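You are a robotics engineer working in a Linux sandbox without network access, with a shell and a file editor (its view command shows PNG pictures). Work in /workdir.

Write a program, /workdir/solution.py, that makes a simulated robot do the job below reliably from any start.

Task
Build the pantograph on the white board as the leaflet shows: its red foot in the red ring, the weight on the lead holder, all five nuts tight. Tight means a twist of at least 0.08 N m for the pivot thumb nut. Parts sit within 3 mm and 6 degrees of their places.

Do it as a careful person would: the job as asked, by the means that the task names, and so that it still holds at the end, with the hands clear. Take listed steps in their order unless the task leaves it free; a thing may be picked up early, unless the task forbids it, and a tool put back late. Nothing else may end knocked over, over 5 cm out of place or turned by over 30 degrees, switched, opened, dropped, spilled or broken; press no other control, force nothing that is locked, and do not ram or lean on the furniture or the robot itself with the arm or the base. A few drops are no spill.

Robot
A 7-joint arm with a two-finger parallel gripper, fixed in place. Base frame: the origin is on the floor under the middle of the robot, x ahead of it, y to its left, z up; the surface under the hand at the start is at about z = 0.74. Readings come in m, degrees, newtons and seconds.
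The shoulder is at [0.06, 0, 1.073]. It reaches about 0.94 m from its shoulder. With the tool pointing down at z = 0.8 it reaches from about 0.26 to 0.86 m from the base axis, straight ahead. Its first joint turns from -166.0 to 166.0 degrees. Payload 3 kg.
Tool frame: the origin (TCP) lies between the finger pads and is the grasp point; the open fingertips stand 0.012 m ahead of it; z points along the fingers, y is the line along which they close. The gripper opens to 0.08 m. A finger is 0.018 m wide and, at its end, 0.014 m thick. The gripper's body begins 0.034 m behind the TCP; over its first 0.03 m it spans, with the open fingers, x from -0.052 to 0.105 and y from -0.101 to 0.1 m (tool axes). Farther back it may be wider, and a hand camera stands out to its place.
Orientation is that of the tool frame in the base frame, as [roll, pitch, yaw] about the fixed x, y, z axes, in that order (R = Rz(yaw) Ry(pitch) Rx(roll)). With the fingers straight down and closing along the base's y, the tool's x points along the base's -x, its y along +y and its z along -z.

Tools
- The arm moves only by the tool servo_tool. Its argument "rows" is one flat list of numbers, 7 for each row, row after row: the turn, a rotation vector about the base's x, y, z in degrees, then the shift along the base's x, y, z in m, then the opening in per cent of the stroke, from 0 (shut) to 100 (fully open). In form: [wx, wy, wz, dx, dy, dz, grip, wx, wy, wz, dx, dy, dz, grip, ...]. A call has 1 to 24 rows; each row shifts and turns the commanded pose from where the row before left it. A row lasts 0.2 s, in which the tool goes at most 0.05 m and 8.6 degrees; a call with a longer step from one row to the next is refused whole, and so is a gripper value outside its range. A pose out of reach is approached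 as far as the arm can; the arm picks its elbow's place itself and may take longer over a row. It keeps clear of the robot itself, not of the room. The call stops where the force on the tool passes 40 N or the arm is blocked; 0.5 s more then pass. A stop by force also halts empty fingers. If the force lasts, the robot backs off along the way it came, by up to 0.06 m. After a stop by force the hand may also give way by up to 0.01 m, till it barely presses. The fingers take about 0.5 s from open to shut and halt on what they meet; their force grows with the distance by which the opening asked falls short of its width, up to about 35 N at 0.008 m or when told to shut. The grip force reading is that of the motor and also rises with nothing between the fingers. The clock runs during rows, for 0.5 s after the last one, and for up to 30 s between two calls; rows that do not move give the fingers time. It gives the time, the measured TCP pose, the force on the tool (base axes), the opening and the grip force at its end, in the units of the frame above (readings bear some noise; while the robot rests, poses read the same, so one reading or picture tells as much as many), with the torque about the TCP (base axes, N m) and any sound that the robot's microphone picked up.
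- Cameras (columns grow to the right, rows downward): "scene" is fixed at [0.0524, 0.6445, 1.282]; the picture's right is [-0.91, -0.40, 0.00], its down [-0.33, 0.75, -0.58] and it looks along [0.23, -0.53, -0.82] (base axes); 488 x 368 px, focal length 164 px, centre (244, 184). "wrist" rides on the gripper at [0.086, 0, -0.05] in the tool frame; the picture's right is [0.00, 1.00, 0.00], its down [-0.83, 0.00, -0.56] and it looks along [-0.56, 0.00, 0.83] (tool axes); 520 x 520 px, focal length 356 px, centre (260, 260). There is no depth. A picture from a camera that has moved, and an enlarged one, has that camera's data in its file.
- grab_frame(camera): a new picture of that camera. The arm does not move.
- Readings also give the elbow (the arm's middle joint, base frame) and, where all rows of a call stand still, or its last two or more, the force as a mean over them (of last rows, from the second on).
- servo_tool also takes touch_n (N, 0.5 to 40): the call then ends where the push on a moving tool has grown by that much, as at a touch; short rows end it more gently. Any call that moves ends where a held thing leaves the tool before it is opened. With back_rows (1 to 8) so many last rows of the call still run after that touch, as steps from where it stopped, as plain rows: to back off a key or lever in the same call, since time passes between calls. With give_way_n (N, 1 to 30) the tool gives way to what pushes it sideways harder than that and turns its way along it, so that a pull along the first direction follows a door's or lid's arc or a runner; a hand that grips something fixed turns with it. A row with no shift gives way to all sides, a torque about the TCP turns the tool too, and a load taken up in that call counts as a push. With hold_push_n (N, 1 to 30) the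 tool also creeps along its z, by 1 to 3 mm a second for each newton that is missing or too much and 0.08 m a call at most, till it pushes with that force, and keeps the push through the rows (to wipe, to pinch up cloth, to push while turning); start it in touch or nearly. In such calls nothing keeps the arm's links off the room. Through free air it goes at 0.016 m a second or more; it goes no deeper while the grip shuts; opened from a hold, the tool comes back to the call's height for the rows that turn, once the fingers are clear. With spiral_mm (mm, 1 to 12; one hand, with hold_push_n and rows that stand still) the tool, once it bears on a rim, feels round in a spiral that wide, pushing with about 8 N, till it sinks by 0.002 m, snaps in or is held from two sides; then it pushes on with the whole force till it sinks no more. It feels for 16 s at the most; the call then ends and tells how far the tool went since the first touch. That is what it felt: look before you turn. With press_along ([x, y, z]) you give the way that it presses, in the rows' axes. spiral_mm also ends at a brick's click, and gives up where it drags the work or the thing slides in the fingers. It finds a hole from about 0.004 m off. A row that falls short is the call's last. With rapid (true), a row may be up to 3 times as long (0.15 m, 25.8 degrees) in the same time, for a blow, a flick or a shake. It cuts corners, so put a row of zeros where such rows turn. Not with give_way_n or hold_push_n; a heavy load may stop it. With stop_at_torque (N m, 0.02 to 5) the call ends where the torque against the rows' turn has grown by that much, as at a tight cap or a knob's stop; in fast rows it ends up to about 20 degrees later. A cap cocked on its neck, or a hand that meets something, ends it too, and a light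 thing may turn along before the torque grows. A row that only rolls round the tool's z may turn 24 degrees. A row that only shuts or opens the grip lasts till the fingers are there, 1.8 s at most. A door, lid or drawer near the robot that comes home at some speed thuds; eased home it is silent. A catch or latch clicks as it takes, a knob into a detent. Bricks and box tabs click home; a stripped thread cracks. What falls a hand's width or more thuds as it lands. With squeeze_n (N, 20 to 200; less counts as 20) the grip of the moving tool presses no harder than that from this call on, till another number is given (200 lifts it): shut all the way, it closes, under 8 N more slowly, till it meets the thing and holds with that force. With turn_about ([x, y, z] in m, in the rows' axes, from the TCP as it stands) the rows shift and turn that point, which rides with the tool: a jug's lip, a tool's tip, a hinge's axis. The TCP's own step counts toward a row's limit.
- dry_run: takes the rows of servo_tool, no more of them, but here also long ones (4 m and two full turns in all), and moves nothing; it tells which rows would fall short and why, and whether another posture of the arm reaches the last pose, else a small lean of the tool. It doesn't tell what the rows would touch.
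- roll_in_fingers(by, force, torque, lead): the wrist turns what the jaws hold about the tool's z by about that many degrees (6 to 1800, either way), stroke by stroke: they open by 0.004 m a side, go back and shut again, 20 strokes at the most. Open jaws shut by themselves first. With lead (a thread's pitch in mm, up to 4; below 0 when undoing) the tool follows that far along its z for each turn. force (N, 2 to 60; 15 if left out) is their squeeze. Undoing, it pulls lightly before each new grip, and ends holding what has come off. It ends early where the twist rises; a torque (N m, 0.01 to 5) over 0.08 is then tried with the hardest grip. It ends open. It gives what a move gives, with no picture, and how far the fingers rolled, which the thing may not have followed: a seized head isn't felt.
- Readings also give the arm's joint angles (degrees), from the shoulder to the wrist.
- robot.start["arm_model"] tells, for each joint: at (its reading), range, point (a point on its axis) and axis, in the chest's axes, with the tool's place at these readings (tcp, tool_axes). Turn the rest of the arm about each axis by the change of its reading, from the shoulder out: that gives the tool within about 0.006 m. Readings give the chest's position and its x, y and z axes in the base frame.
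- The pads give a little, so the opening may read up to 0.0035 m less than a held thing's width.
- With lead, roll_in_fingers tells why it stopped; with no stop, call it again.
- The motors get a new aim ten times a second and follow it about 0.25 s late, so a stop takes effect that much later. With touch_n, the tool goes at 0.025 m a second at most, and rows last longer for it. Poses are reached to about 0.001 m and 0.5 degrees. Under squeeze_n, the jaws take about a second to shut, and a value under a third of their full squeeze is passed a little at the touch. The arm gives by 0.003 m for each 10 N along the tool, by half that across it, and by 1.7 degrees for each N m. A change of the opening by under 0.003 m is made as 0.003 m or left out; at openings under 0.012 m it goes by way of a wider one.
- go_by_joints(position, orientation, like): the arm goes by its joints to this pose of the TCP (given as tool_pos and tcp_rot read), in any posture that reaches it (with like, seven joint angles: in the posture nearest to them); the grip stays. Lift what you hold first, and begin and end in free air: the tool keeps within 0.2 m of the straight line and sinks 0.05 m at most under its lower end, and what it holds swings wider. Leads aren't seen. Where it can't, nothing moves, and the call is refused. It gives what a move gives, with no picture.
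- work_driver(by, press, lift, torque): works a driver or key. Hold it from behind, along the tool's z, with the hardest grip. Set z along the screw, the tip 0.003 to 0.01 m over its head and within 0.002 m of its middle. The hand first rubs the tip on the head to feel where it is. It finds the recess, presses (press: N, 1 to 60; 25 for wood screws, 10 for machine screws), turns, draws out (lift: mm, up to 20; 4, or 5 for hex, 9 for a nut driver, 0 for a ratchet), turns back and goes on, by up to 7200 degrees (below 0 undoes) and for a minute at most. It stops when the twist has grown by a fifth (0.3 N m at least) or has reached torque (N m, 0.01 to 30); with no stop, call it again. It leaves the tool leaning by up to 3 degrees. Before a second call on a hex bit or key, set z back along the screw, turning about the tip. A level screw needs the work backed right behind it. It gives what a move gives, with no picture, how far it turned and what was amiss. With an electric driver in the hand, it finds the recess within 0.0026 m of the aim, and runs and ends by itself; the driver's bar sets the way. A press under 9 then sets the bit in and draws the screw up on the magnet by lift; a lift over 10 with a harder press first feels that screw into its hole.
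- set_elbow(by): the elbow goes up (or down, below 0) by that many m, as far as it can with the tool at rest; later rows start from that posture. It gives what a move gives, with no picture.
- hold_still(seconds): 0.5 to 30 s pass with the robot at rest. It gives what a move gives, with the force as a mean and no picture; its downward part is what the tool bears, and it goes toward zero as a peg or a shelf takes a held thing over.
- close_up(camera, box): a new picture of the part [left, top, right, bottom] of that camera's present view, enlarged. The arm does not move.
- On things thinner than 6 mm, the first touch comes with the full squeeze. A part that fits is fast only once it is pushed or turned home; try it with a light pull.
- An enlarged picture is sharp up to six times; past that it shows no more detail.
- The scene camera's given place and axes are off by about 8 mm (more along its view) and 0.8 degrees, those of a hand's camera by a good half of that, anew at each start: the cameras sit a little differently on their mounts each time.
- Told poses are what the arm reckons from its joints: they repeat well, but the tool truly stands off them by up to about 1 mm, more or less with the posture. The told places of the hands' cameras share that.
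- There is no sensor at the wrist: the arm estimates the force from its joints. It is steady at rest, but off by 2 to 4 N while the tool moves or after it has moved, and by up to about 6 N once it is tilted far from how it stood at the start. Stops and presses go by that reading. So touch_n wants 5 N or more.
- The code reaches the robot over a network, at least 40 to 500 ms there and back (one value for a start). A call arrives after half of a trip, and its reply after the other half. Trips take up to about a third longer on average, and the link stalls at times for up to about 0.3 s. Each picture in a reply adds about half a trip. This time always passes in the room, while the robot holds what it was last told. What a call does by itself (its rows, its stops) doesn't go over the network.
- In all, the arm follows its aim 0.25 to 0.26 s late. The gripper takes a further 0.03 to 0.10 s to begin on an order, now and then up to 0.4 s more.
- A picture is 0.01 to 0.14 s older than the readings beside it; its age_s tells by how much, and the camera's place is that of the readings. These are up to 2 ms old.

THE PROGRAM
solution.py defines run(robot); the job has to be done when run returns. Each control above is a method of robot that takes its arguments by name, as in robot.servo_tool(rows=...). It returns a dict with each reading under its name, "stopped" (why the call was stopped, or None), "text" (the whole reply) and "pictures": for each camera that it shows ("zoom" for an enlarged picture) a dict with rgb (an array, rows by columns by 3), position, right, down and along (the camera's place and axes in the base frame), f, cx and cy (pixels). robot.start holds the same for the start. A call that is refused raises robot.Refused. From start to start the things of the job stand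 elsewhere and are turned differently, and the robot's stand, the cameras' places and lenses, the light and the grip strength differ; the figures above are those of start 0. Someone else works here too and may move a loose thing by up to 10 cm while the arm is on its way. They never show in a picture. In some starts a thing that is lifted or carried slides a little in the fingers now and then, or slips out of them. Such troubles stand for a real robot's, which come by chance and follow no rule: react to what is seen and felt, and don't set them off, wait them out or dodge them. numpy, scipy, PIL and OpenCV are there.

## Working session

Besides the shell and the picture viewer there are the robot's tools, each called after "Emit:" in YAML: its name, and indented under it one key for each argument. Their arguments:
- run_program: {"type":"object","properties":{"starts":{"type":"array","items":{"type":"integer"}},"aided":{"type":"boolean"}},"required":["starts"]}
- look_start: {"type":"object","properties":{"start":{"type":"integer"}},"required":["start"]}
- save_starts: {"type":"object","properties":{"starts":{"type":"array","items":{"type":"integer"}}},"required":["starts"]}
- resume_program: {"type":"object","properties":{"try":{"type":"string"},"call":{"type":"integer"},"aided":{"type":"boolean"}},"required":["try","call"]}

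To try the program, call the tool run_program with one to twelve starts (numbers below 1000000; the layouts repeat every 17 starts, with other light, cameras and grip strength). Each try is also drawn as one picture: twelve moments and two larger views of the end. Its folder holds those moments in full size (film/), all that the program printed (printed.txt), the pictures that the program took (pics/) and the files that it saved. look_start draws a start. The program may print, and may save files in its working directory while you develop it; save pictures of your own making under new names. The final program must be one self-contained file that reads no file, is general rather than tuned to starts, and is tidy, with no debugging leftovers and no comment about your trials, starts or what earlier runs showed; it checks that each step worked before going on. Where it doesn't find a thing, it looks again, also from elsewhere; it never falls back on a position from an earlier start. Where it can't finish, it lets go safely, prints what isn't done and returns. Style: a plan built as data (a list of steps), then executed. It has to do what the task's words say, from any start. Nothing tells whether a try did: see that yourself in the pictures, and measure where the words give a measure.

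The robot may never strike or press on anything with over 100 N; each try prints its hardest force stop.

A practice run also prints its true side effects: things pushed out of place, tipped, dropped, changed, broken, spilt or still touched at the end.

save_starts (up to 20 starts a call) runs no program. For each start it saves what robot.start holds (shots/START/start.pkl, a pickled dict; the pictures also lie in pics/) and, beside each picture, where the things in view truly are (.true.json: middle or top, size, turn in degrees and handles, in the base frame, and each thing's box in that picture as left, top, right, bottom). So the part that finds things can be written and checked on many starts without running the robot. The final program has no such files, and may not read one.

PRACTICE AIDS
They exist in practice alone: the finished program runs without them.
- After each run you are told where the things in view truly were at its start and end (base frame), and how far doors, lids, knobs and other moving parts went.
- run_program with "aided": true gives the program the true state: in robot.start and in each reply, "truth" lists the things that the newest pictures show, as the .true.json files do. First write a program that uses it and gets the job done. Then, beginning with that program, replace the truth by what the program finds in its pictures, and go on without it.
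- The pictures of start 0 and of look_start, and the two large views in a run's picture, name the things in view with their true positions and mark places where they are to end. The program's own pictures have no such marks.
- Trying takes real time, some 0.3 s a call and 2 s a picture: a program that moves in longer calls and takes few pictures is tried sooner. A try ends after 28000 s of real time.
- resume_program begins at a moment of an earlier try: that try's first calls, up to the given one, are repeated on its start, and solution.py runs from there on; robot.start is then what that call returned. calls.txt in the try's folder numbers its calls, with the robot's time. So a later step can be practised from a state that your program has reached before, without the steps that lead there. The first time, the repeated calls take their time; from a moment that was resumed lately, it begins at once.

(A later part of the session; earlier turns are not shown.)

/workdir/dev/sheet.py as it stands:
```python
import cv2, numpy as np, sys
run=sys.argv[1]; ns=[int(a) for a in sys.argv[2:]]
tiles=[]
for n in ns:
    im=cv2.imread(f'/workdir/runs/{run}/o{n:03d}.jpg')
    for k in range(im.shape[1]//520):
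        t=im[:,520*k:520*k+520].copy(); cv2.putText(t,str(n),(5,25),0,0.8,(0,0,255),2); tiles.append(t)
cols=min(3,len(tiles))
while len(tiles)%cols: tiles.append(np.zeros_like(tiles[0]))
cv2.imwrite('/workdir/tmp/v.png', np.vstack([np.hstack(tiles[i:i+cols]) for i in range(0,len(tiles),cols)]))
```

```bash
cd /workdir && for s in 51 54 58 59 60 61 63 66 67 68 70 79; do echo -n "$s: "; grep -h '^aside' runs/029_start$s/trace.txt | tr -d 'aside' | tr '\n' ' '; echo; done; for s in 68 63; do grep -h -E '^(bias|stroke|twist|TIGHT|STEP nut)' runs/029_start$s/trace.txt | head -60 | cut -c1-80 | tr '\n' ';'; echo; done
```

```text
51:  [5.02 5.59 1.27 1.33]  [0.91 1.65 0.72 0.75]  [0.44 0.52 0.98 0.88]  [2.33 2.61 1.62 1.14]  [1.63 2.45 1.29 1.51] 
54:  [4.54 5.4  2.07 1.19]  [0.57 0.98 0.69 0.5 ]  [0.56 0.35 0.56 0.44] 
58:  [1.51 1.29]  [0.57 1.69]  [5.   6.27 2.18 0.16]  [0.9  1.22 2.45 0.31]  [0.61 1.29 0.63 0.28]  [2.69 3.05 1.21 1.03]  [1.06 2.28 0.94 0.77]  [1.09 2.16 0.99 0.67]  [1.06 1.43 1.07 0.63]  [1.22 1.73 1.08 0.64]  [0.55 0.83 1.35 0.79]  [0.63 0.52 1.37 0.8 ] 
59:  [4.3  5.43 0.44 0.81]  [0.83 1.06 0.52 1.05]  [0.6  0.82 0.6  0.97] 
60:  [4.94 5.35 1.25 1.15]  [0.6  0.96 0.41 0.86]  [0.73 0.92 0.32 1.13]  [0.68 0.76 0.32 1.01] 
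61:  [4.09 5.23 1.63 1.17]  [0.74 1.12 1.17 0.76]  [3.11 3.26 2.45 1.56]  [1.46 0.87 2.09 0.4 ] 
63:  [2.27 0.08]  [1.45 0.75]  [4.45 5.71 1.58 1.11]  [1.58 2.39 0.98 1.18]  [1.34 0.41 0.55 1.24]  [1.   0.22 0.49 0.94]  [0.93 0.24 0.48 0.77] 
66:  [4.19 5.39 2.15 1.08]  [0.79 1.63 0.6  0.92]  [0.96 0.58 0.59 0.81]  [0.8  0.32 0.9  0.92] 
67:  [4.63 5.68 1.85 1.48]  [1.41 1.84 1.   1.02]  [1.15 1.65 0.91 0.78]  [3.32 3.5  1.43 0.88]  [0.74 1.8  1.72 0.51] 
68:  [4.52 4.84 1.38 1.34]  [1.16 0.58 0.61 0.66]  [0.54 0.77 0.71 0.68] 
70:  [3.44 3.82 1.72 1.58]  [0.81 1.21 1.18 1.09]  [0.78 0.99 1.15 0.88] 
79:  [4.33 5.39 1.73 1.44]  [0.59 1.3  0.32 0.57]  [0.64 0.21 0.32 0.83] 
STEP nut tight on the post;bias (0.03-0.14j) (0.04-0.17j);stroke 0 4.22;bias (0.01-0.12j) (-0.63+0.51j);stroke 1 4.3;bias (0.12-0.07j) (0.28+0j);stroke 2 3.68;bias (0.12-0.07j) (-0.44+0.62j);stroke 3 3.38;bias -0.06j (-0.29-0.05j);stroke 4 3.05;bias (-0.06-0.04j) (-0.27+0.03j);stroke 5 2.04;bias (-0.09-0.1j) (-0.2-0.36j);stroke 6 1.51;bias (-0.12-0.13j) (-0.28-0.3j);stroke 7 0.96;bias (-0.12-0.13j) (-2.74+2.44j);stroke 8 0.8;twist 0.0 h -71.2;twist 0.0 h -68.6;twist 0.19 h -77.1;twist 0.15 h -71.6;TIGHT ERR [-0.8  0.1  0.7] tilt 0 turn 134.0;STEP nut tight on the left stud;bias (-0.11-0.11j) (-0.08+0.01j);stroke 0 4.56;bias (-0.12-0.07j) 0.13j;stroke 1 3.73;bias (-0.12-0.1j) (-0.13-0.33j);stroke 2 3.46;bias (-0.16-0.08j) (-0.06+0.16j);stroke 3 2.16;bias (-0.13-0.12j) (0.14-0.43j);stroke 4 1.63;bias (-0.08-0.15j) (0.12-0.3j);stroke 5 0.57;bias (-0.04-0.14j) (0.16+0.1j);stroke 6 0.15;twist 0.15 h -76.8;twist 0.19 h -66.7;TIGHT ERR [-1.3 -0.   0. ] tilt 0 turn -33.0;STEP nut tight on the top stud;bias -0.11j (0.16-0.06j);stroke 0 4.4;bias (0.05-0.06j) (0.14+0.17j);stroke 1 3.54;bias (0.05-0.06j) (0.11-0.03j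);stroke 2 3.48;twist 0.01 h -93.5;bias (0.03-0.08j) (-0.14-0.14j);stroke 3 2.91;bias (0.04-0.09j) (0.16+0.09j);stroke 4 2.32;bias (0.07-0.04j) (0.1+0.14j);stroke 5 1.55;bias (0.05-0.08j) (-0.12-0.18j);stroke 6 1.12;twist 0.01 h -101.7;twist -0.01 h -105.0;
STEP nut tight on the post;bias (-0.31+0.14j) (-0.4+0.18j);stroke 0 3.8;bias (-0.48-0.19j) (-0.61-0.44j);stroke 1 3.19;twist 0.01 h -72.6;twist 0.01 h -65.0;twist -0.01 h -65.3;bias (-0.44-0.21j) (-0.33-0.25j);stroke 2 2.89;bias (-0.38-0.29j) (-0.14-0.63j);stroke 3 2.08;bias (-0.34-0.33j) (-0.11-0.51j);stroke 4 1.31;bias (-0.29-0.29j) (0.02-0.07j);stroke 5 0.26;twist 0.0 h -65.4;twist 0.0 h -82.5;twist -0.01 h -83.9;twist 0.02 h -87.6;bias (-0.27-0.33j) (-0.04-0.9j);stroke 6 0.23;twist 0.0 h -78.5;twist 0.01 h -87.0;twist 0.23 h -121.7;twist 0.31 h -116.0;TIGHT ERR [-0.1  0.5 -0.2] tilt 0 turn 46.0;STEP nut tight on the left stud;bias (-0.27-0.33j) (-0.23-0.28j);stroke 0 4.37;bias (-0.24-0.35j) (0.36-0.84j);stroke 1 4.18;twist 0.0 h -83.6;bias (-0.21-0.33j) (-0.04-0.18j);stroke 2 3.6;twist 0.01 h -118.4;bias (-0.23-0.41j) (-0.41-0.54j);stroke 3 3.44;twist -0.01 h -89.1;bias (-0.19-0.36j) (-0.41-0.05j);stroke 4 3.42;bias (-0.16-0.39j) (0.01-0.53j);stroke 5 2.27;bias (-0.14-0.3j) (-0+0.09j);stroke 6 2.13;twist 0.0 h -83.9;bias (-0.16-0.29j) (-0.38-0.33j);stroke 7 1.58;bias (-0.19-0.33j) (-0.34-0.55j);stroke 8 0.31;bias (-0.22-0.3j) (-0.45-0.35j);stroke 9 0.7;twist -0.11 h -75.1;twist -0.03 h -71.8;twist 0.23 h -84.2;twist 0.29 h -83.9;TIGHT ERR [-2.1  2.8  0.2] tilt 0 turn -14.0;STEP nut tight on the top stud;bias (-0.18-0.36j) (0.22-0.95j);stroke 0 4.22;
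```

```bash
cd /workdir && grep -v '^   #' runs/029_start63/trace.txt | awk '/STEP long dark/{p=1} /STEP short dark/{p=0} p' | cut -c1-170; echo ......; grep -v '^   #' runs/029_start63/trace.txt | awk '/STEP weight/{p=1} /STEP everything/{p=0} p' | grep -v review | cut -c1-200
```

```text
STEP long dark bar on the top and right studs
039 inspect long dark bar fit 0.85 at [ 249.1 -119.7   11.6] yaw 89.80 tilt 0.4 ERR [-0.8  0.8  0.6] yaw -0.11 tilt 0
040 before grasp long dark bar fit 0.95 at [ 251.2 -121.    11.7] yaw 90.21 tilt 0.4 d [-1.29 -1.25  0.05] [-0.    0.02  0.41] ERR [ 0.5 -0.5  0.6] yaw 0.30 tilt 0
041 in hand long dark bar fit 0.92 at [ 250.9 -120.7   30.2] yaw 90.09 tilt 0.7 d [ 0.28 -0.56 -0.18] [-0.03  0.16 -0.17] ERR [-0.3 -0.9  0.6] yaw 0.18 tilt 0
042 seat stud with its washer fit 0.56 at [ -2.5 108.7   0.1] yaw 0.00 tilt 0.1 d [-2.48  0.51  0.08] [-0.11 -0.02  0.  ]
043 seat stud with its washer fit 0.59 at [77.5 17.1 -0.2] yaw 0.00 tilt 0.0 d [ 0.    0.44 -0.2 ] [-0. -0.  0.]
044 in hand long dark bar fit 0.93 at [ -1.1 108.9  42.2] yaw -49.20 tilt 0.2 d [-0.01  0.01 -0.01] [-0.06  0.02  0.04] ERR [-0.5  0.3 -0.3] yaw -0.11 tilt 1
hover miss [-0.24 -0.59 15.12] [-0.06 -0.23  0.1 ]
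lowered 12.52
045 in hand long dark bar fit 0.93 at [ -2.6 108.1  55.9] yaw -48.61 tilt 0.3 d [ 0.01  0.05 -0.32] [-0.03  0.42  0.07] ERR [-1.1  0.3  0.4] yaw 0.48 tilt 0
TROUBLE the long dark bar did not go onto the stud with its washer
STEP long dark bar on the top and right studs
046 seat stud with its washer fit 0.58 at [ -1.  110.3  -0.1] yaw -0.00 tilt 0.1 d [-0.95  2.07 -0.09] [-0.06  0.03  0.  ]
047 seat stud with its washer fit 0.63 at [78.4 17.2  0.8] yaw -0.00 tilt 0.0 d [0.87 0.57 0.79] [-0.    0.01 -0.  ]
048 in hand long dark bar fit 0.95 at [  0.  109.9  42.7] yaw -49.88 tilt 0.1 d [-0.14  0.02  0.03] [-0.03  0.05  0.02] ERR [-1.2  1.1 -0.4] yaw 0.21 tilt 0
hover miss [-0.57  0.11 14.76] [-0.1   0.04  0.1 ]
lowered 8.3
049 in hand long dark bar fit 0.96 at [ -0.  108.4  55.6] yaw -49.45 tilt 3.1 d [-0.06 -0.01 -2.14] [-0.09  2.94  0.05] ERR [-0.7  0.3  0.2] yaw -0.36 tilt 3
TROUBLE the long dark bar did not go onto the stud with its washer
STEP long dark bar on the top and right studs
050 seat stud with its washer fit 0.65 at [ -1.6 109.5   0.2] yaw 0.00 tilt 0.2 d [-1.65  1.34  0.2 ] [-0.12 -0.12 -0.  ]
051 seat stud with its washer fit 0.73 at [78.  17.7  0.5] yaw 0.00 tilt 0.0 d [0.55 1.1  0.5 ] [0.   0.02 0.  ]
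052 in hand long dark bar fit 0.94 at [ -1.1 109.5  42.5] yaw -49.33 tilt 0.2 d [ 0.06 -0.01 -0.05] [-0.07  0.01  0.01] ERR [-0.7  0.7 -0.2] yaw -0.24 tilt 1
hover miss [ 0.89 -1.49 14.97] [-0.25  0.08  0.29]
lowered 8.86
053 in hand long dark bar fit 0.94 at [ -1.7 107.3  55.6] yaw -48.66 tilt 3.1 d [-0.14  0.23 -2.55] [-0.11  2.99  0.2 ] ERR [-1.1  0.3  0.1] yaw 0.43 tilt 3
TROUBLE the long dark bar did not go onto the stud with its washer
STEP long dark bar on the top and right studs
registered [-0.72  0.18 -0.  ]
054 review long pale bar fit 0.76 at [-155.7  -74.6    8. ] yaw 50.12 tilt 0.2 d [-0.12  1.54 -0.26] [0.15 0.12 0.35] ERR [-1.7 -0.1 -1.2] yaw 0.11 tilt 0
055 review short pale bar fit 0.83 at [  0.4 -74.5   8. ] yaw 49.82 tilt 0.3 d [ 0.68  0.03 -0.26] [0.1  0.24 0.05] ERR [-1.1  0.4 -1.2] yaw -0.19 tilt 0
056 review washer fit 0.97 at [-77.8  17.3  15.1] yaw -135.00 tilt 0.1 d [-0.29  0.73  0.06] [  -0.1    -0.02 -135.  ] ERR [-1.4  0.4 -0.4] tilt 0
057 review washer fit 0.98 at [ -1.  109.5  15.1] yaw -135.00 tilt 0.1 d [-1.04  1.27  0.06] [  -0.08    0.   -135.  ] ERR [-1.   0.6 -0.4] tilt 0
058 review washer fit 0.97 at [78.7 17.4 15. ] yaw 45.00 tilt 0.0 d [1.18 0.81 0.02] [ 0.03 -0.   45.  ] ERR [-0.5  0.5 -0.4] tilt 0
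059 review washer fit 0.99 at [  0.7 -74.7  15. ] yaw -135.00 tilt 0.0 d [ 0.69  0.33 -0.  ] [  -0.03   -0.05 -135.  ] ERR [-0.7  0.3 -0.5] tilt 0
aside [2.27 0.08]
060 before grasp long pale bar fit 0.82 at [-155.3  -74.9    8.2] yaw 49.99 tilt 0.2 d [-0.   -0.81  0.09] [-0.01  0.06 -0.14] ERR [-1.  -0.6 -1.1] yaw -0.03 tilt 0
registered [ 1.5   0.78 -0.  ]
061 review long pale bar fit 0.80 at [-156.5  -74.6    8. ] yaw 49.16 tilt 0.2 d [-0.66  0.17 -0.38] [ 0.13  0.18 -0.61] ERR [-0.9  0.7 -1.3] yaw 0.24 tilt 0
062 review short pale bar fit 0.81 at [  0.8 -75.2   8. ] yaw 50.04 tilt 0.3 d [ 0.35 -0.48 -0.25] [0.11 0.24 0.27] ERR [ 0.6  0.6 -1.2] yaw 0.11 tilt 0
063 review washer fit 0.97 at [-77.8  15.3  15. ] yaw -135.00 tilt 0.1 d [-0.31 -1.29  0.04] [  -0.12   -0.01 -135.  ] ERR [-0.7 -0.2 -0.4] tilt 0
064 review washer fit 0.99 at [ -0.2 106.4  15. ] yaw -135.00 tilt 0.1 d [-0.19 -1.82 -0.01] [  -0.07   -0.   -135.  ] ERR [-0.2 -0.3 -0.5] tilt 0
065 review washer fit 0.98 at [77.6 16.  15. ] yaw 45.00 tilt 0.0 d [ 0.15 -0.58  0.02] [ 0.03 -0.01 45.  ] ERR [-0.1 -0.  -0.4] tilt 0
066 review washer fit 0.93 at [ -0.5 -76.1  15. ] yaw -135.00 tilt 0.1 d [-0.47 -1.09  0.04] [  -0.03   -0.07 -135.  ] ERR [-0.3 -0.3 -0.4] tilt 0
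aside [1.45 0.75]
067 find seated long dark bar fit 0.11 at [  2.7 107.8  21.8] yaw -50.51 tilt 0.4 ERR [-171.3   14.8   11.8] yaw 39.56 tilt 0
068 inspect long dark bar fit 0.75 at [ 251.  -120.6   12.8] yaw 90.27 tilt 0.8 ERR [-0.5  0.8  0.5] yaw 0.34 tilt 0
069 before grasp long dark bar fit 0.80 at [ 251.2 -121.7   12.4] yaw 90.28 tilt 0.5 d [-1.08 -0.18  0.33] [-0.   -0.36  0.02] ERR [-0.3 -0.3  0.8] yaw 0.35 tilt 0
070 in hand long dark bar fit 0.90 at [ 251.5 -122.    30.4] yaw 90.25 tilt 0.7 d [-0.23 -0.47 -0.37] [-0.03  0.01 -0.1 ] ERR [ 0.  -0.6 -0. ] yaw 0.33 tilt 0
071 seat stud with its washer fit 0.51 at [ -0.3 106.5   0.3] yaw -0.00 tilt 0.0 d [-0.3  -1.7   0.29] [ 0.    0.01 -0.  ]
072 seat stud with its washer fit 0.64 at [77.3 16.   0.3] yaw -0.00 tilt 0.0 d [-0.15 -0.66  0.25] [-0.01  0.01  0.  ]
073 in hand long dark bar fit 0.92 at [ -0.6 106.6  42.4] yaw -49.35 tilt 0.2 d [ 0.   -0.06 -0.01] [-0.04 -0.01 -0.  ] ERR [-0.9  0.1 -0.5] yaw -0.28 tilt 1
hover miss [-0.14  0.83 14.78] [-0.22 -0.14  0.05]
lowered 0.3
074 in hand long dark bar fit 0.85 at [ -0.2 107.4  20. ] yaw -49.36 tilt 0.3 d [ 0.01 -0.01 -0.01] [-0.02  0.16  0.01] ERR [-1.3  0.2 -0.5] yaw -0.28 tilt 1
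075 seated long dark bar fit 0.89 at [  0.  107.3  20.4] yaw -49.34 tilt 0.0 d [-0.02  0.86  1.42] [-0.04  0.01  0.06] ERR [-1.   0.1  1.5] yaw -0.26 tilt 0
......
STEP weight on the lead holder
230 inspect weight fit 0.44 at [327.6 163.9 -10. ] yaw -0.00 tilt 0.0 ERR [ 1.   0.1 -0.5] tilt 0
231 inspect weight fit 0.21 at [-491.7 -211.5   -6.4] yaw 6.07 tilt 36.5 ERR [-820.7 -372.6    1.9] tilt 0
232 inspect weight fit 0.39 at [-194.9   80.8   32.5] yaw 4.04 tilt 89.2 ERR [-515.5  -83.1   36.1] tilt 0
233 inspect weight fit 0.30 at [ 177.7 -126.9   12.4] yaw 0.04 tilt 78.4 ERR [-149.  -296.6   17.1] tilt 0
234 inspect weight fit 0.33 at [-313.9  112.   -10. ] yaw -0.00 tilt 0.0 ERR [-640.6  -51.8   -0.5] tilt 0
stock [('nut', 0.6, -85, 16), ('washer', 0.9, -248, -213), ('weight', 1.0, 326, 164)]
stock [('weight', 1.0, 325, 164), ('weight', 0.8, -472, 120)]
235 inspect weight fit -0.04 at [-539.   128.9  -47.7] yaw 33.28 tilt 75.2 ERR [-870.2  -31.3  -42.7] tilt 0
stock [('weight', 1.4, 326, 166), ('weight', 0.9, -440, -213), ('weight', 0.8, -312, 117), ('weight', 0.8, 147, -213)]
236 inspect weight fit 0.16 at [-446.4 -216.8   -7.5] yaw 0.01 tilt 69.9 ERR [-773.1 -375.    -1.9] tilt 0
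237 inspect weight fit 0.15 at [ 177.  -136.1    9.3] yaw 0.00 tilt 0.0 ERR [-149.7 -299.9   18.8] tilt 0
238 inspect weight fit 0.90 at [326.3 163.4 -10. ] yaw -0.00 tilt 0.0 ERR [-0.4 -0.4 -0.5] tilt 0
TROUBLE the hand has no room to take the weight
STEP weight on the lead holder
stock [('weight', 0.8, -312, 117), ('weight', 1.1, 325, 164)]
stock [('weight', 1.0, 324, 165), ('weight', 0.8, -471, 122), ('weight', 0.7, -478, -213), ('weight', 0.7, 133, -116)]
239 inspect weight fit 0.17 at [-524.5  133.8  -10.3] yaw -0.03 tilt 13.5 ERR [-851.2  -31.4   -0.9] tilt 0
240 inspect weight fit 0.22 at [-525.9 -216.7   -1.2] yaw -2.98 tilt 75.3 ERR [-852.1 -374.8    3.8] tilt 0
241 inspect weight fit 0.37 at [  13.7 -110.6   23.5] yaw -2.54 tilt 86.5 ERR [-313.2 -280.4   27.4] tilt 0
stock [('weight', 1.1, 325, 165), ('weight', 0.8, -420, -212)]
242 inspect weight fit 0.21 at [-554.6 -204.3  -25.9] yaw 0.18 tilt 75.6 ERR [-881.3 -373.9  -20.9] tilt 0
243 inspect weight fit 0.65 at [326.6 163.5 -10. ] yaw -0.00 tilt 0.0 ERR [-0.1 -0.3 -0.5] tilt 0
TROUBLE the hand has no room to take the weight
STEP weight on the lead holder
stock [('weight', 1.1, 325, 164)]
stock [('weight', 1.0, 324, 165), ('weight', 0.8, -474, 123), ('weight', 0.7, 131, -116)]
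244 inspect weight fit 0.15 at [-529.1  131.6    3.1] yaw 3.19 tilt 34.4 ERR [-852.5  -33.2   11.6] tilt 0
245 inspect weight fit 0.18 at [ 124.7 -119.3   34.3] yaw -13.90 tilt 52.5 ERR [-198.  -280.5   41.5] tilt 0
stock [('weight', 1.4, 327, 167), ('weight', 0.9, -440, -213), ('weight', 0.8, -312, 117), ('weight', 0.7, 147, -213)]
246 inspect weight fit 0.27 at [ 152.6 -216.4    7.9] yaw -0.07 tilt 66.2 ERR [-174.  -374.8   13.9] tilt 0
247 inspect weight fit 0.25 at [-438.6 -204.   -47.6] yaw 0.11 tilt 86.9 ERR [-765.2 -373.9  -43.8] tilt 0
248 inspect weight fit 0.22 at [-315.4  111.1  -10. ] yaw 0.00 tilt 0.0 ERR [-642.   -52.7   -0.5] tilt 0
249 inspect weight fit 0.84 at [326.3 162.8 -10. ] yaw 0.00 tilt 0.0 ERR [-0.4 -1.  -0.5] tilt 0
TROUBLE the hand has no room to take the weight
STEP weight on the lead holder
registered [ 0.24  1.02 -0.  ]
aside [1.   0.22 0.49 0.94]
stock [('weight', 1.0, 326, 164)]
stock [('weight', 1.0, 323, 164), ('weight', 0.8, -478, -213), ('weight', 0.8, -470, 120), ('weight', 0.7, 130, -116)]
260 inspect weight fit 0.33 at [-475.8 -217.4   17. ] yaw -3.97 tilt 87.5 ERR [-808.2 -380.3   20.8] tilt 0
261 inspect weight fit -0.04 at [-527.3  127.7  -22.2] yaw 0.00 tilt 0.0 ERR [-853.6  -35.2  -12.7] tilt 0
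262 inspect weight fit 0.37 at [158.4 -30.5  25.5] yaw -13.88 tilt 52.2 ERR [-171.6 -196.4   32.7] tilt 0
stock [('weight', 1.1, 325, 164), ('weight', 0.7, -437, -212), ('weight', 0.7, 115, -87), ('weight', 0.7, -504, -212)]
263 inspect weight fit 0.42 at [  7.5 -39.  -19.2] yaw 19.23 tilt 60.1 ERR [-314.9 -205.3  -12.7] tilt 0
264 inspect weight fit 0.26 at [-503.2 -216.9  -19. ] yaw -0.00 tilt 0.0 ERR [-829.6 -379.8   -9.5] tilt 0
265 inspect weight fit 0.66 at [326.4 162.3 -10. ] yaw -0.00 tilt 0.0 ERR [ 0.  -0.7 -0.5] tilt 0
266 before grasp weight fit 0.91 at [325.8 163.5  -9.3] yaw -0.00 tilt 0.1 d [-0.59  1.19  0.73] [ 0.1   0.03 -0.  ] ERR [-0.6  0.5  0.3] tilt 0
267 in hand weight fit 0.99 at [325.2 161.5   8.5] yaw 89.93 tilt 0.2 d [-0.95 -0.44 -0.51] [ 0.18  0.08 -0.  ] ERR [ 0.2 -1.4 -0. ] tilt 0
268 seat lead holder's top fit 0.73 at [157.  -75.3   1.1] yaw 0.00 tilt 0.1 d [ 2.07 -0.35  1.1 ] [0.02 0.05 0.  ]
269 in hand weight fit 0.89 at [157.4 -74.9  91.9] yaw 135.16 tilt 0.3 d [ 0.02 -0.   -0.07] [ 0.2   0.16 -0.  ] ERR [ 0.8 -0.3  0.4] tilt 0
hover miss [ 0.17 -0.13 25.18] [ 0.1  -0.11  0.16]
lowered 1.0
270 seated weight fit 0.92 at [155.7 -75.2  58.8] yaw 135.00 tilt 0.6 d [1.12 0.94 1.31] [-0.41  0.47  0.  ] ERR [ 0.5 -0.6  0.3] tilt 1
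```

```bash
cd /workdir && cat > tmp/studs.py <<'E'
import re,sys,glob,numpy as np
for f in sorted(glob.glob(sys.argv[1])):
    L=[l for l in open(f) if not l.startswith('   #')]
    out=[];step='';seats=[]
    for l in L:
        if l.startswith('STEP'): step=l[5:15]; seats=[]
        m=re.match(r'\d+ seat stud with.*at \[(.*?)\]',l)
        if m: seats.append(np.array(m.group(1).split(),float)[:2])
        if l.startswith('hover'): hv=re.search(r'\[(.*?)\]',l).group(1).split()[:2]
        if l.startswith('lowered') and len(seats)==2: out.append('%s d%.1f hv(%s,%s) low%s'%(step[0],np.linalg.norm(seats[0]-seats[1])-120,*hv,l.split()[1]))
        if 'far apart' in l: out.append('FAR %.1f'%(np.linalg.norm(seats[0]-seats[1])-120))
    print(f.split('/')[1][-7:],' | '.join(out))
E
python3 tmp/studs.py 'runs/02[79]_start*/trace.txt'; python3 dev/sheet.py 029_start63 230 238 243 42 2>&1 | tail -1
```

```text
start51 
start54 
start55 l d0.9 hv(-0.12,0.08) low0.3 | s d0.3 hv(-0.04,-0.06) low0.3
start56 l d0.2 hv(-0.32,-0.53) low0.3 | l d0.5 hv(0.49,0.83) low0.3 | s d-0.8 hv(-0.12,0.22) low0.3
start57 l d0.9 hv(0.49,-0.49) low0.3 | s d0.9 hv(-0.22,0.09) low0.3
start58 l d-0.7 hv(0.,0.35) low0.3 | s d0.2 hv(0.09,-0.35) low0.3
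start59 l d0.9 hv(-0.42,0.49) low0.3 | s d-0.5 hv(0.38,-0.49) low10.96 | s d-0.1 hv(0.2,0.13) low10.77 | s d-0.3 hv(-0.92,-0.27) low0.3
start60 l d-0.1 hv(0.09,0.53) low0.3 | s d-0.5 hv(-0.39,-0.04) low0.3
start61 l d-0.5 hv(0.07,0.35) low0.3 | s d0.2 hv(0.39,-0.21) low11.62 | s d0.1 hv(-0.61,0.35) low0.3
start63 l d1.8 hv(-0.45,-0.17) low0.3 | s d0.5 hv(0.2,0.62) low0.3
start66 
start67 
start51 l d0.3 hv(0.09,0.03) low0.3 | s d0.6 hv(-0.05,0.47) low0.3
start54 l d0.8 hv(0.03,-0.04) low0.3 | s d1.8 hv(0.11,0.14) low0.3
start58 FAR 3.1 | l d2.5 hv(0.38,-0.23) low0.3 | s d0.1 hv(-0.06,-0.28) low3.91
start59 l d0.4 hv(0.36,-0.31) low0.3 | s d-0.0 hv(0.17,0.21) low0.3
start60 l d-1.4 hv(-0.33,-0.56) low0.3 | s d-0.1 hv(0.08,-0.07) low0.3
start61 l d0.5 hv(-0.27,0.7) low0.3 | s d0.8 hv(-0.37,0.37) low0.37
start63 l d1.6 hv(-0.24,-0.59) low12.52 | l d2.4 hv(-0.57,0.11) low8.3 | l d1.5 hv(0.89,-1.49) low8.86 | l d-0.8 hv(-0.14,0.83) low0.3 | s d-0.5 hv(0.08,0.53) low0.3
start66 l d1.1 hv(0.06,0.09) low0.3 | s d0.7 hv(-0.17,0.09) low0.3
start67 l d1.8 hv(-0.27,-0.16) low0.3 | s d-0.8 hv(-0.29,-0.36) low0.3
start68 l d-0.3 hv(0.38,0.31) low0.3 | s d1.0 hv(0.4,0.05) low0.3
start70 l d0.3 hv(-0.26,0.09) low0.3 | s d1.5 hv(0.45,0.09) low0.47
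start79 l d-0.6 hv(-0.4,0.22) low0.3 | s d0.2 hv(-0.13,-0.32) low0.3
```

View /workdir/tmp/v.png

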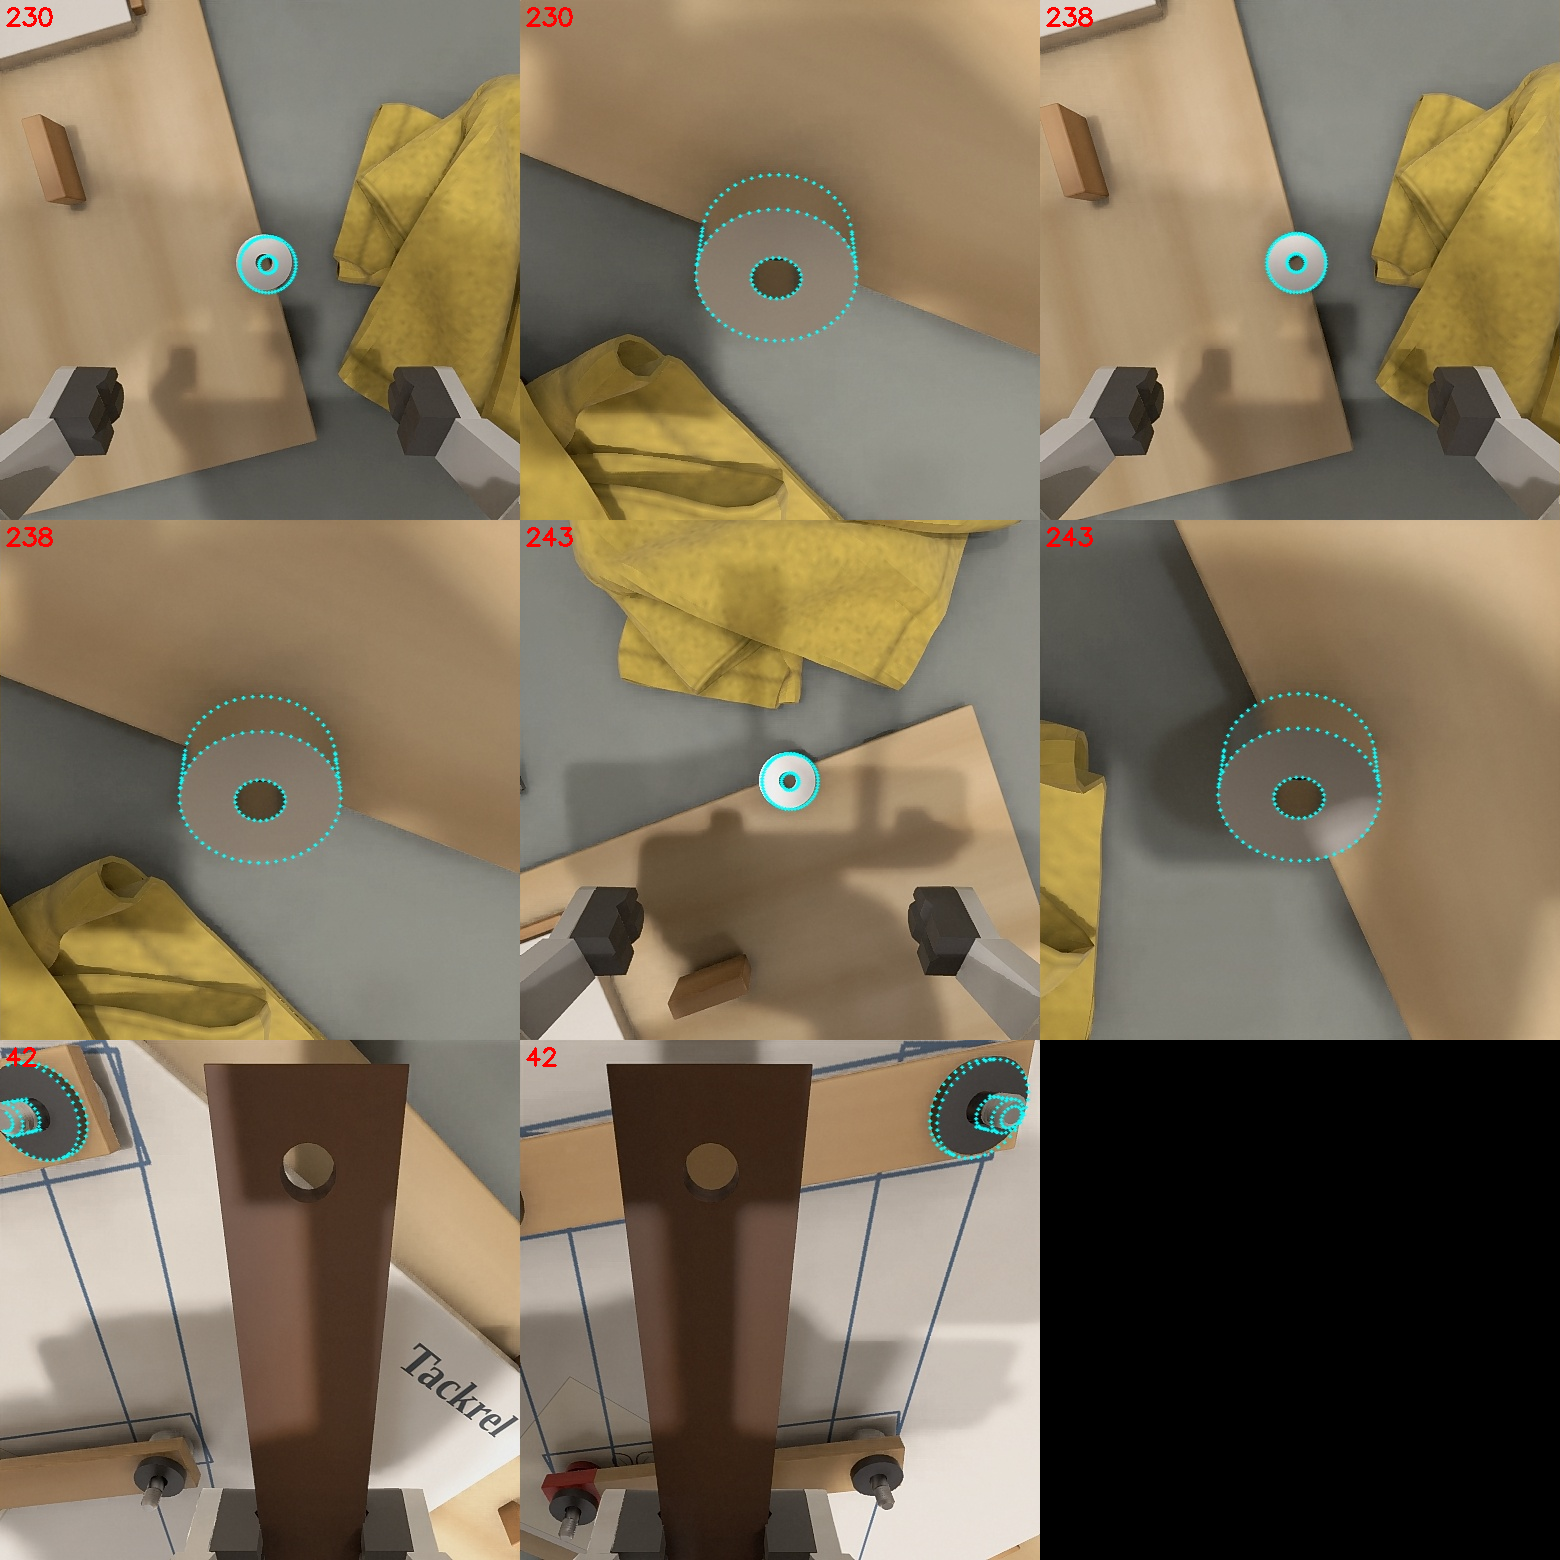

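```bash
cd /workdir && grep -v '^   #' runs/029_start60/trace.txt | awk '/STEP lead holder/{p=1} p' | grep -v review | cut -c1-190 | head -70
```

```text
STEP lead holder in the sleeve
189 inspect lead holder fit 0.63 at [-315.2  108.4  -10.9] yaw 0.00 tilt 0.8 ERR [ 0.5 -0.5 -0.2] tilt 0
190 before grasp lead holder fit 0.87 at [-315.5  108.4  -10.7] yaw -0.00 tilt 0.7 d [-0.29 -0.1   0.22] [ 0.04  0.02 -0.  ] ERR [ 0.2 -0.5 -0. ] tilt 0
191 in hand lead holder fit 0.86 at [-316.4  112.8   35.5] yaw 104.90 tilt 2.0 d [ 3.15 -0.16  1.63] [-0.64 -2.53 -0.01] ERR [-0.2  2.7  1.2] tilt 1
FORCED DROP lead holder [ 32.   5. 127.]
TROUBLE the lead holder is not in the fingers
STEP lead holder in the sleeve
192 find seated lead holder fit 0.11 at [156.  -79.1   2.6] yaw 0.00 tilt 0.1 ERR [ 105.3 -156.8   37.3] tilt 90
193 inspect lead holder fit 0.57 at [74.9 55.4 10.4] yaw 54.56 tilt 93.3 ERR [-6.5  3.2  2.8] tilt 90
RAKE lead holder [55. 76. 27.] [21. 17.  0.]
194 before grasp lead holder fit 0.70 at [74.8 55.4 11.1] yaw 54.62 tilt 93.3 d [ 0.44 -0.54  0.05] [ 0.03 -0.04  0.  ] ERR [-6.7  3.1  3.5] tilt 90
195 inspect lead holder fit 0.58 at [98.7 56.6  6. ] yaw 51.52 tilt 89.7 ERR [ 5.3 -4.8  0.9] tilt 90
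RAKE lead holder [61. 86. 24.] [7. 6. 0.]
196 before grasp lead holder fit 0.42 at [99.2 57.9  2.5] yaw 51.52 tilt 89.7 d [-1.97  3.18  0.43] [ 0. -0.  0.] ERR [ 5.7 -3.5 -2.6] tilt 90
TROUBLE the lead holder is no longer where it was
STEP lead holder in the sleeve
197 find seated lead holder fit 0.14 at [152.  -77.7   3.9] yaw -0.00 tilt 0.0 ERR [  90.  -163.8   38.6] tilt 90
198 inspect lead holder fit 0.52 at [ 31.8 110.7   5.1] yaw 51.48 tilt 89.7 ERR [ 1.3 -0.2 -0. ] tilt 90
RAKE lead holder [70. 81. 23.] [4. 5. 0.]
199 before grasp lead holder fit 0.74 at [ 32.5 110.6   0.8] yaw 51.52 tilt 89.7 d [ 3.57 -2.31  0.6 ] [-0.03  0.03  0.  ] ERR [ 2.1 -0.2 -4.3] tilt 90
TROUBLE the fingers met something beside the lead holder
STEP lead holder in the sleeve
registered [ 0.18 -0.55  0.  ]
aside [0.73 0.92 0.32 1.13]
209 find seated lead holder fit 0.10 at [154.  -76.3  -0.8] yaw -0.00 tilt 0.1 ERR [  92.4 -163.1   33.9] tilt 90
210 inspect lead holder fit 0.56 at [ 30.9 110.5   4.8] yaw 50.84 tilt 89.3 ERR [ 0.7 -1.1  0. ] tilt 90
RAKE lead holder [69. 81. 24.] [6. 7. 0.]
211 before grasp lead holder fit 0.71 at [ 32.1 111.5   0.7] yaw 50.85 tilt 89.3 d [ 4.18 -1.35  0.27] [0. 0. 0.] ERR [ 1.9 -0.  -4.1] tilt 90
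TROUBLE the fingers met something beside the lead holder
STEP lead holder in the sleeve
212 find seated lead holder fit 0.13 at [151.8 -76.4   1.8] yaw -0.00 tilt 0.0 ERR [  90.1 -163.1   36.5] tilt 90
213 inspect lead holder fit 0.56 at [ 30.  109.9   5.9] yaw 53.82 tilt 90.1 ERR [ 0.5 -0.6  0.5] tilt 90
RAKE lead holder [69. 81. 24.] [4. 5. 0.]
214 before grasp lead holder fit 0.45 at [ 29.9 109.9   6.4] yaw 53.72 tilt 90.2 d [-0.5   0.16 -0.04] [ 0.14 -0.06 -0.  ] ERR [ 0.4 -0.7  1. ] tilt 90
215 inspect lead holder fit 0.56 at [98.2 57.8  5.9] yaw 48.59 tilt 89.9 ERR [ 5.1 -5.4  0.7] tilt 90
RAKE lead holder [62. 89. 24.] [4. 5. 0.]
216 before grasp lead holder fit 0.33 at [98.2 57.7  6. ] yaw 48.66 tilt 89.9 d [ 0.03 -0.08 -0.08] [ 0.04 -0.04  0.  ] ERR [ 5.1 -5.5  0.7] tilt 90
TROUBLE the lead holder is no longer where it was
STEP lead holder in the sleeve
217 find seated lead holder fit 0.14 at [152.1 -77.4   4.1] yaw -0.00 tilt 0.2 ERR [  89.2 -167.    38.8] tilt 90
218 inspect lead holder fit 0.54 at [ 32.5 113.4   5.1] yaw 51.76 tilt 89.8 ERR [ 1.  -0.8 -0.1] tilt 90
RAKE lead holder [70. 84. 23.] [2. 2. 0.]
219 before grasp lead holder fit 0.72 at [ 33.3 113.3   0.8] yaw 51.77 tilt 89.8 d [ 3.65 -2.31  0.66] [-0.    0.01  0.  ] ERR [ 1.8 -0.9 -4.4] tilt 90
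TROUBLE the fingers met something beside the lead holder
STEP lead holder in the sleeve
220 find seated lead holder fit 0.13 at [152.  -76.5   2.7] yaw 0.00 tilt 0.1 ERR [  88.9 -166.1   37.4] tilt 90
221 inspect lead holder fit 0.55 at [ 31.2 111.8   5.9] yaw 54.11 tilt 90.3 ERR [ 0.3 -1.5  0.4] tilt 90
RAKE lead holder [70. 83. 24.] [4. 5. 0.]
222 before grasp lead holder fit 0.52 at [ 31.1 111.4   6.8] yaw 54.01 tilt 90.4 d [-0.97  0.05  0.14] [ 0.16 -0.05  0.  ] ERR [ 0.2 -2.   1.2] tilt 90
223 inspect lead holder fit 0.57 at [ 33.8 115.2   6.2] yaw 52.58 tilt 90.5 ERR [ 0.8 -0.5  0.6] tilt 90
RAKE lead holder [72. 86. 24.] [2. 3. 0.]
224 before grasp lead holder fit 0.73 at [ 34.4 115.4   1.7] yaw 52.68 tilt 90.5 d [ 3.87 -2.29  0.41] [-0.15  0.06  0.  ] ERR [ 1.5 -0.2 -3.9] tilt 90
225 inspect lead holder fit 0.52 at [95.3 67.5  5.8] yaw 48.61 tilt 89.6 ERR [-0.1  0.6  0.7] tilt 90
RAKE lead holder [59. 99. 24.] [2. 3. 0.]
226 before grasp lead holder fit 0.28 at [94.4 66.7  7. ] yaw 48.70 tilt 89.6 d [ 0.08 -1.75  0.16] [ 0.04 -0.06 -0.  ] ERR [-1.  -0.2  1.9] tilt 90
TROUBLE the lead holder is no longer where it was
STEP lead holder in the sleeve
registered [-0.23 -0.03  0.  ]
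aside [0.68 0.76 0.32 1.01]
236 find seated lead holder fit 0.09 at [154.2 -76.5   1.3] yaw 0.00 tilt 0.0 ERR [  88.8 -169.6   36. ] tilt 90
237 inspect lead holder fit 0.56 at [102.2  62.1   5.9] yaw 49.30 tilt 90.0 ERR [ 6.5 -4.9  0.7] tilt 90
RAKE lead holder [66. 93. 24.] [2. 3. 0.]
238 before grasp lead holder fit 0.30 at [101.6  61.7   6.7] yaw 49.27 tilt 90.0 d [ 0.06 -1.07  0.16] [-0.01  0.02  0.  ] ERR [ 5.8 -5.4  1.4] tilt 90
TROUBLE the lead holder is no longer where it was
STEP lead holder in the sleeve
239 find seated lead holder fit 0.09 at [153.7 -78.4  -0.6] yaw -0.00 tilt 0.0 ERR [  88.2 -171.5   34.1] tilt 90
240 inspect lead holder fit 0.63 at [ 35.  116.1   5.1] yaw 51.79 tilt 89.8 ERR [ 1.1 -1.6 -0.1] tilt 90
RAKE lead holder [73. 87. 23.] [2. 3. 0.]
241 before grasp lead holder fit 0.70 at [ 36.2 117.3   0.6] yaw 51.73 tilt 89.8 d [ 4.53 -1.5   0.17] [ 0.02 -0.03  0.  ] ERR [ 2.3 -0.5 -4.5] tilt 90
TROUBLE the fingers met something beside the lead holder
```

```bash
cd /workdir && python3 dev/sheet.py 029_start60 193 194 195 196 198 199 2>&1 | tail -1
```

```text
(no output)
```

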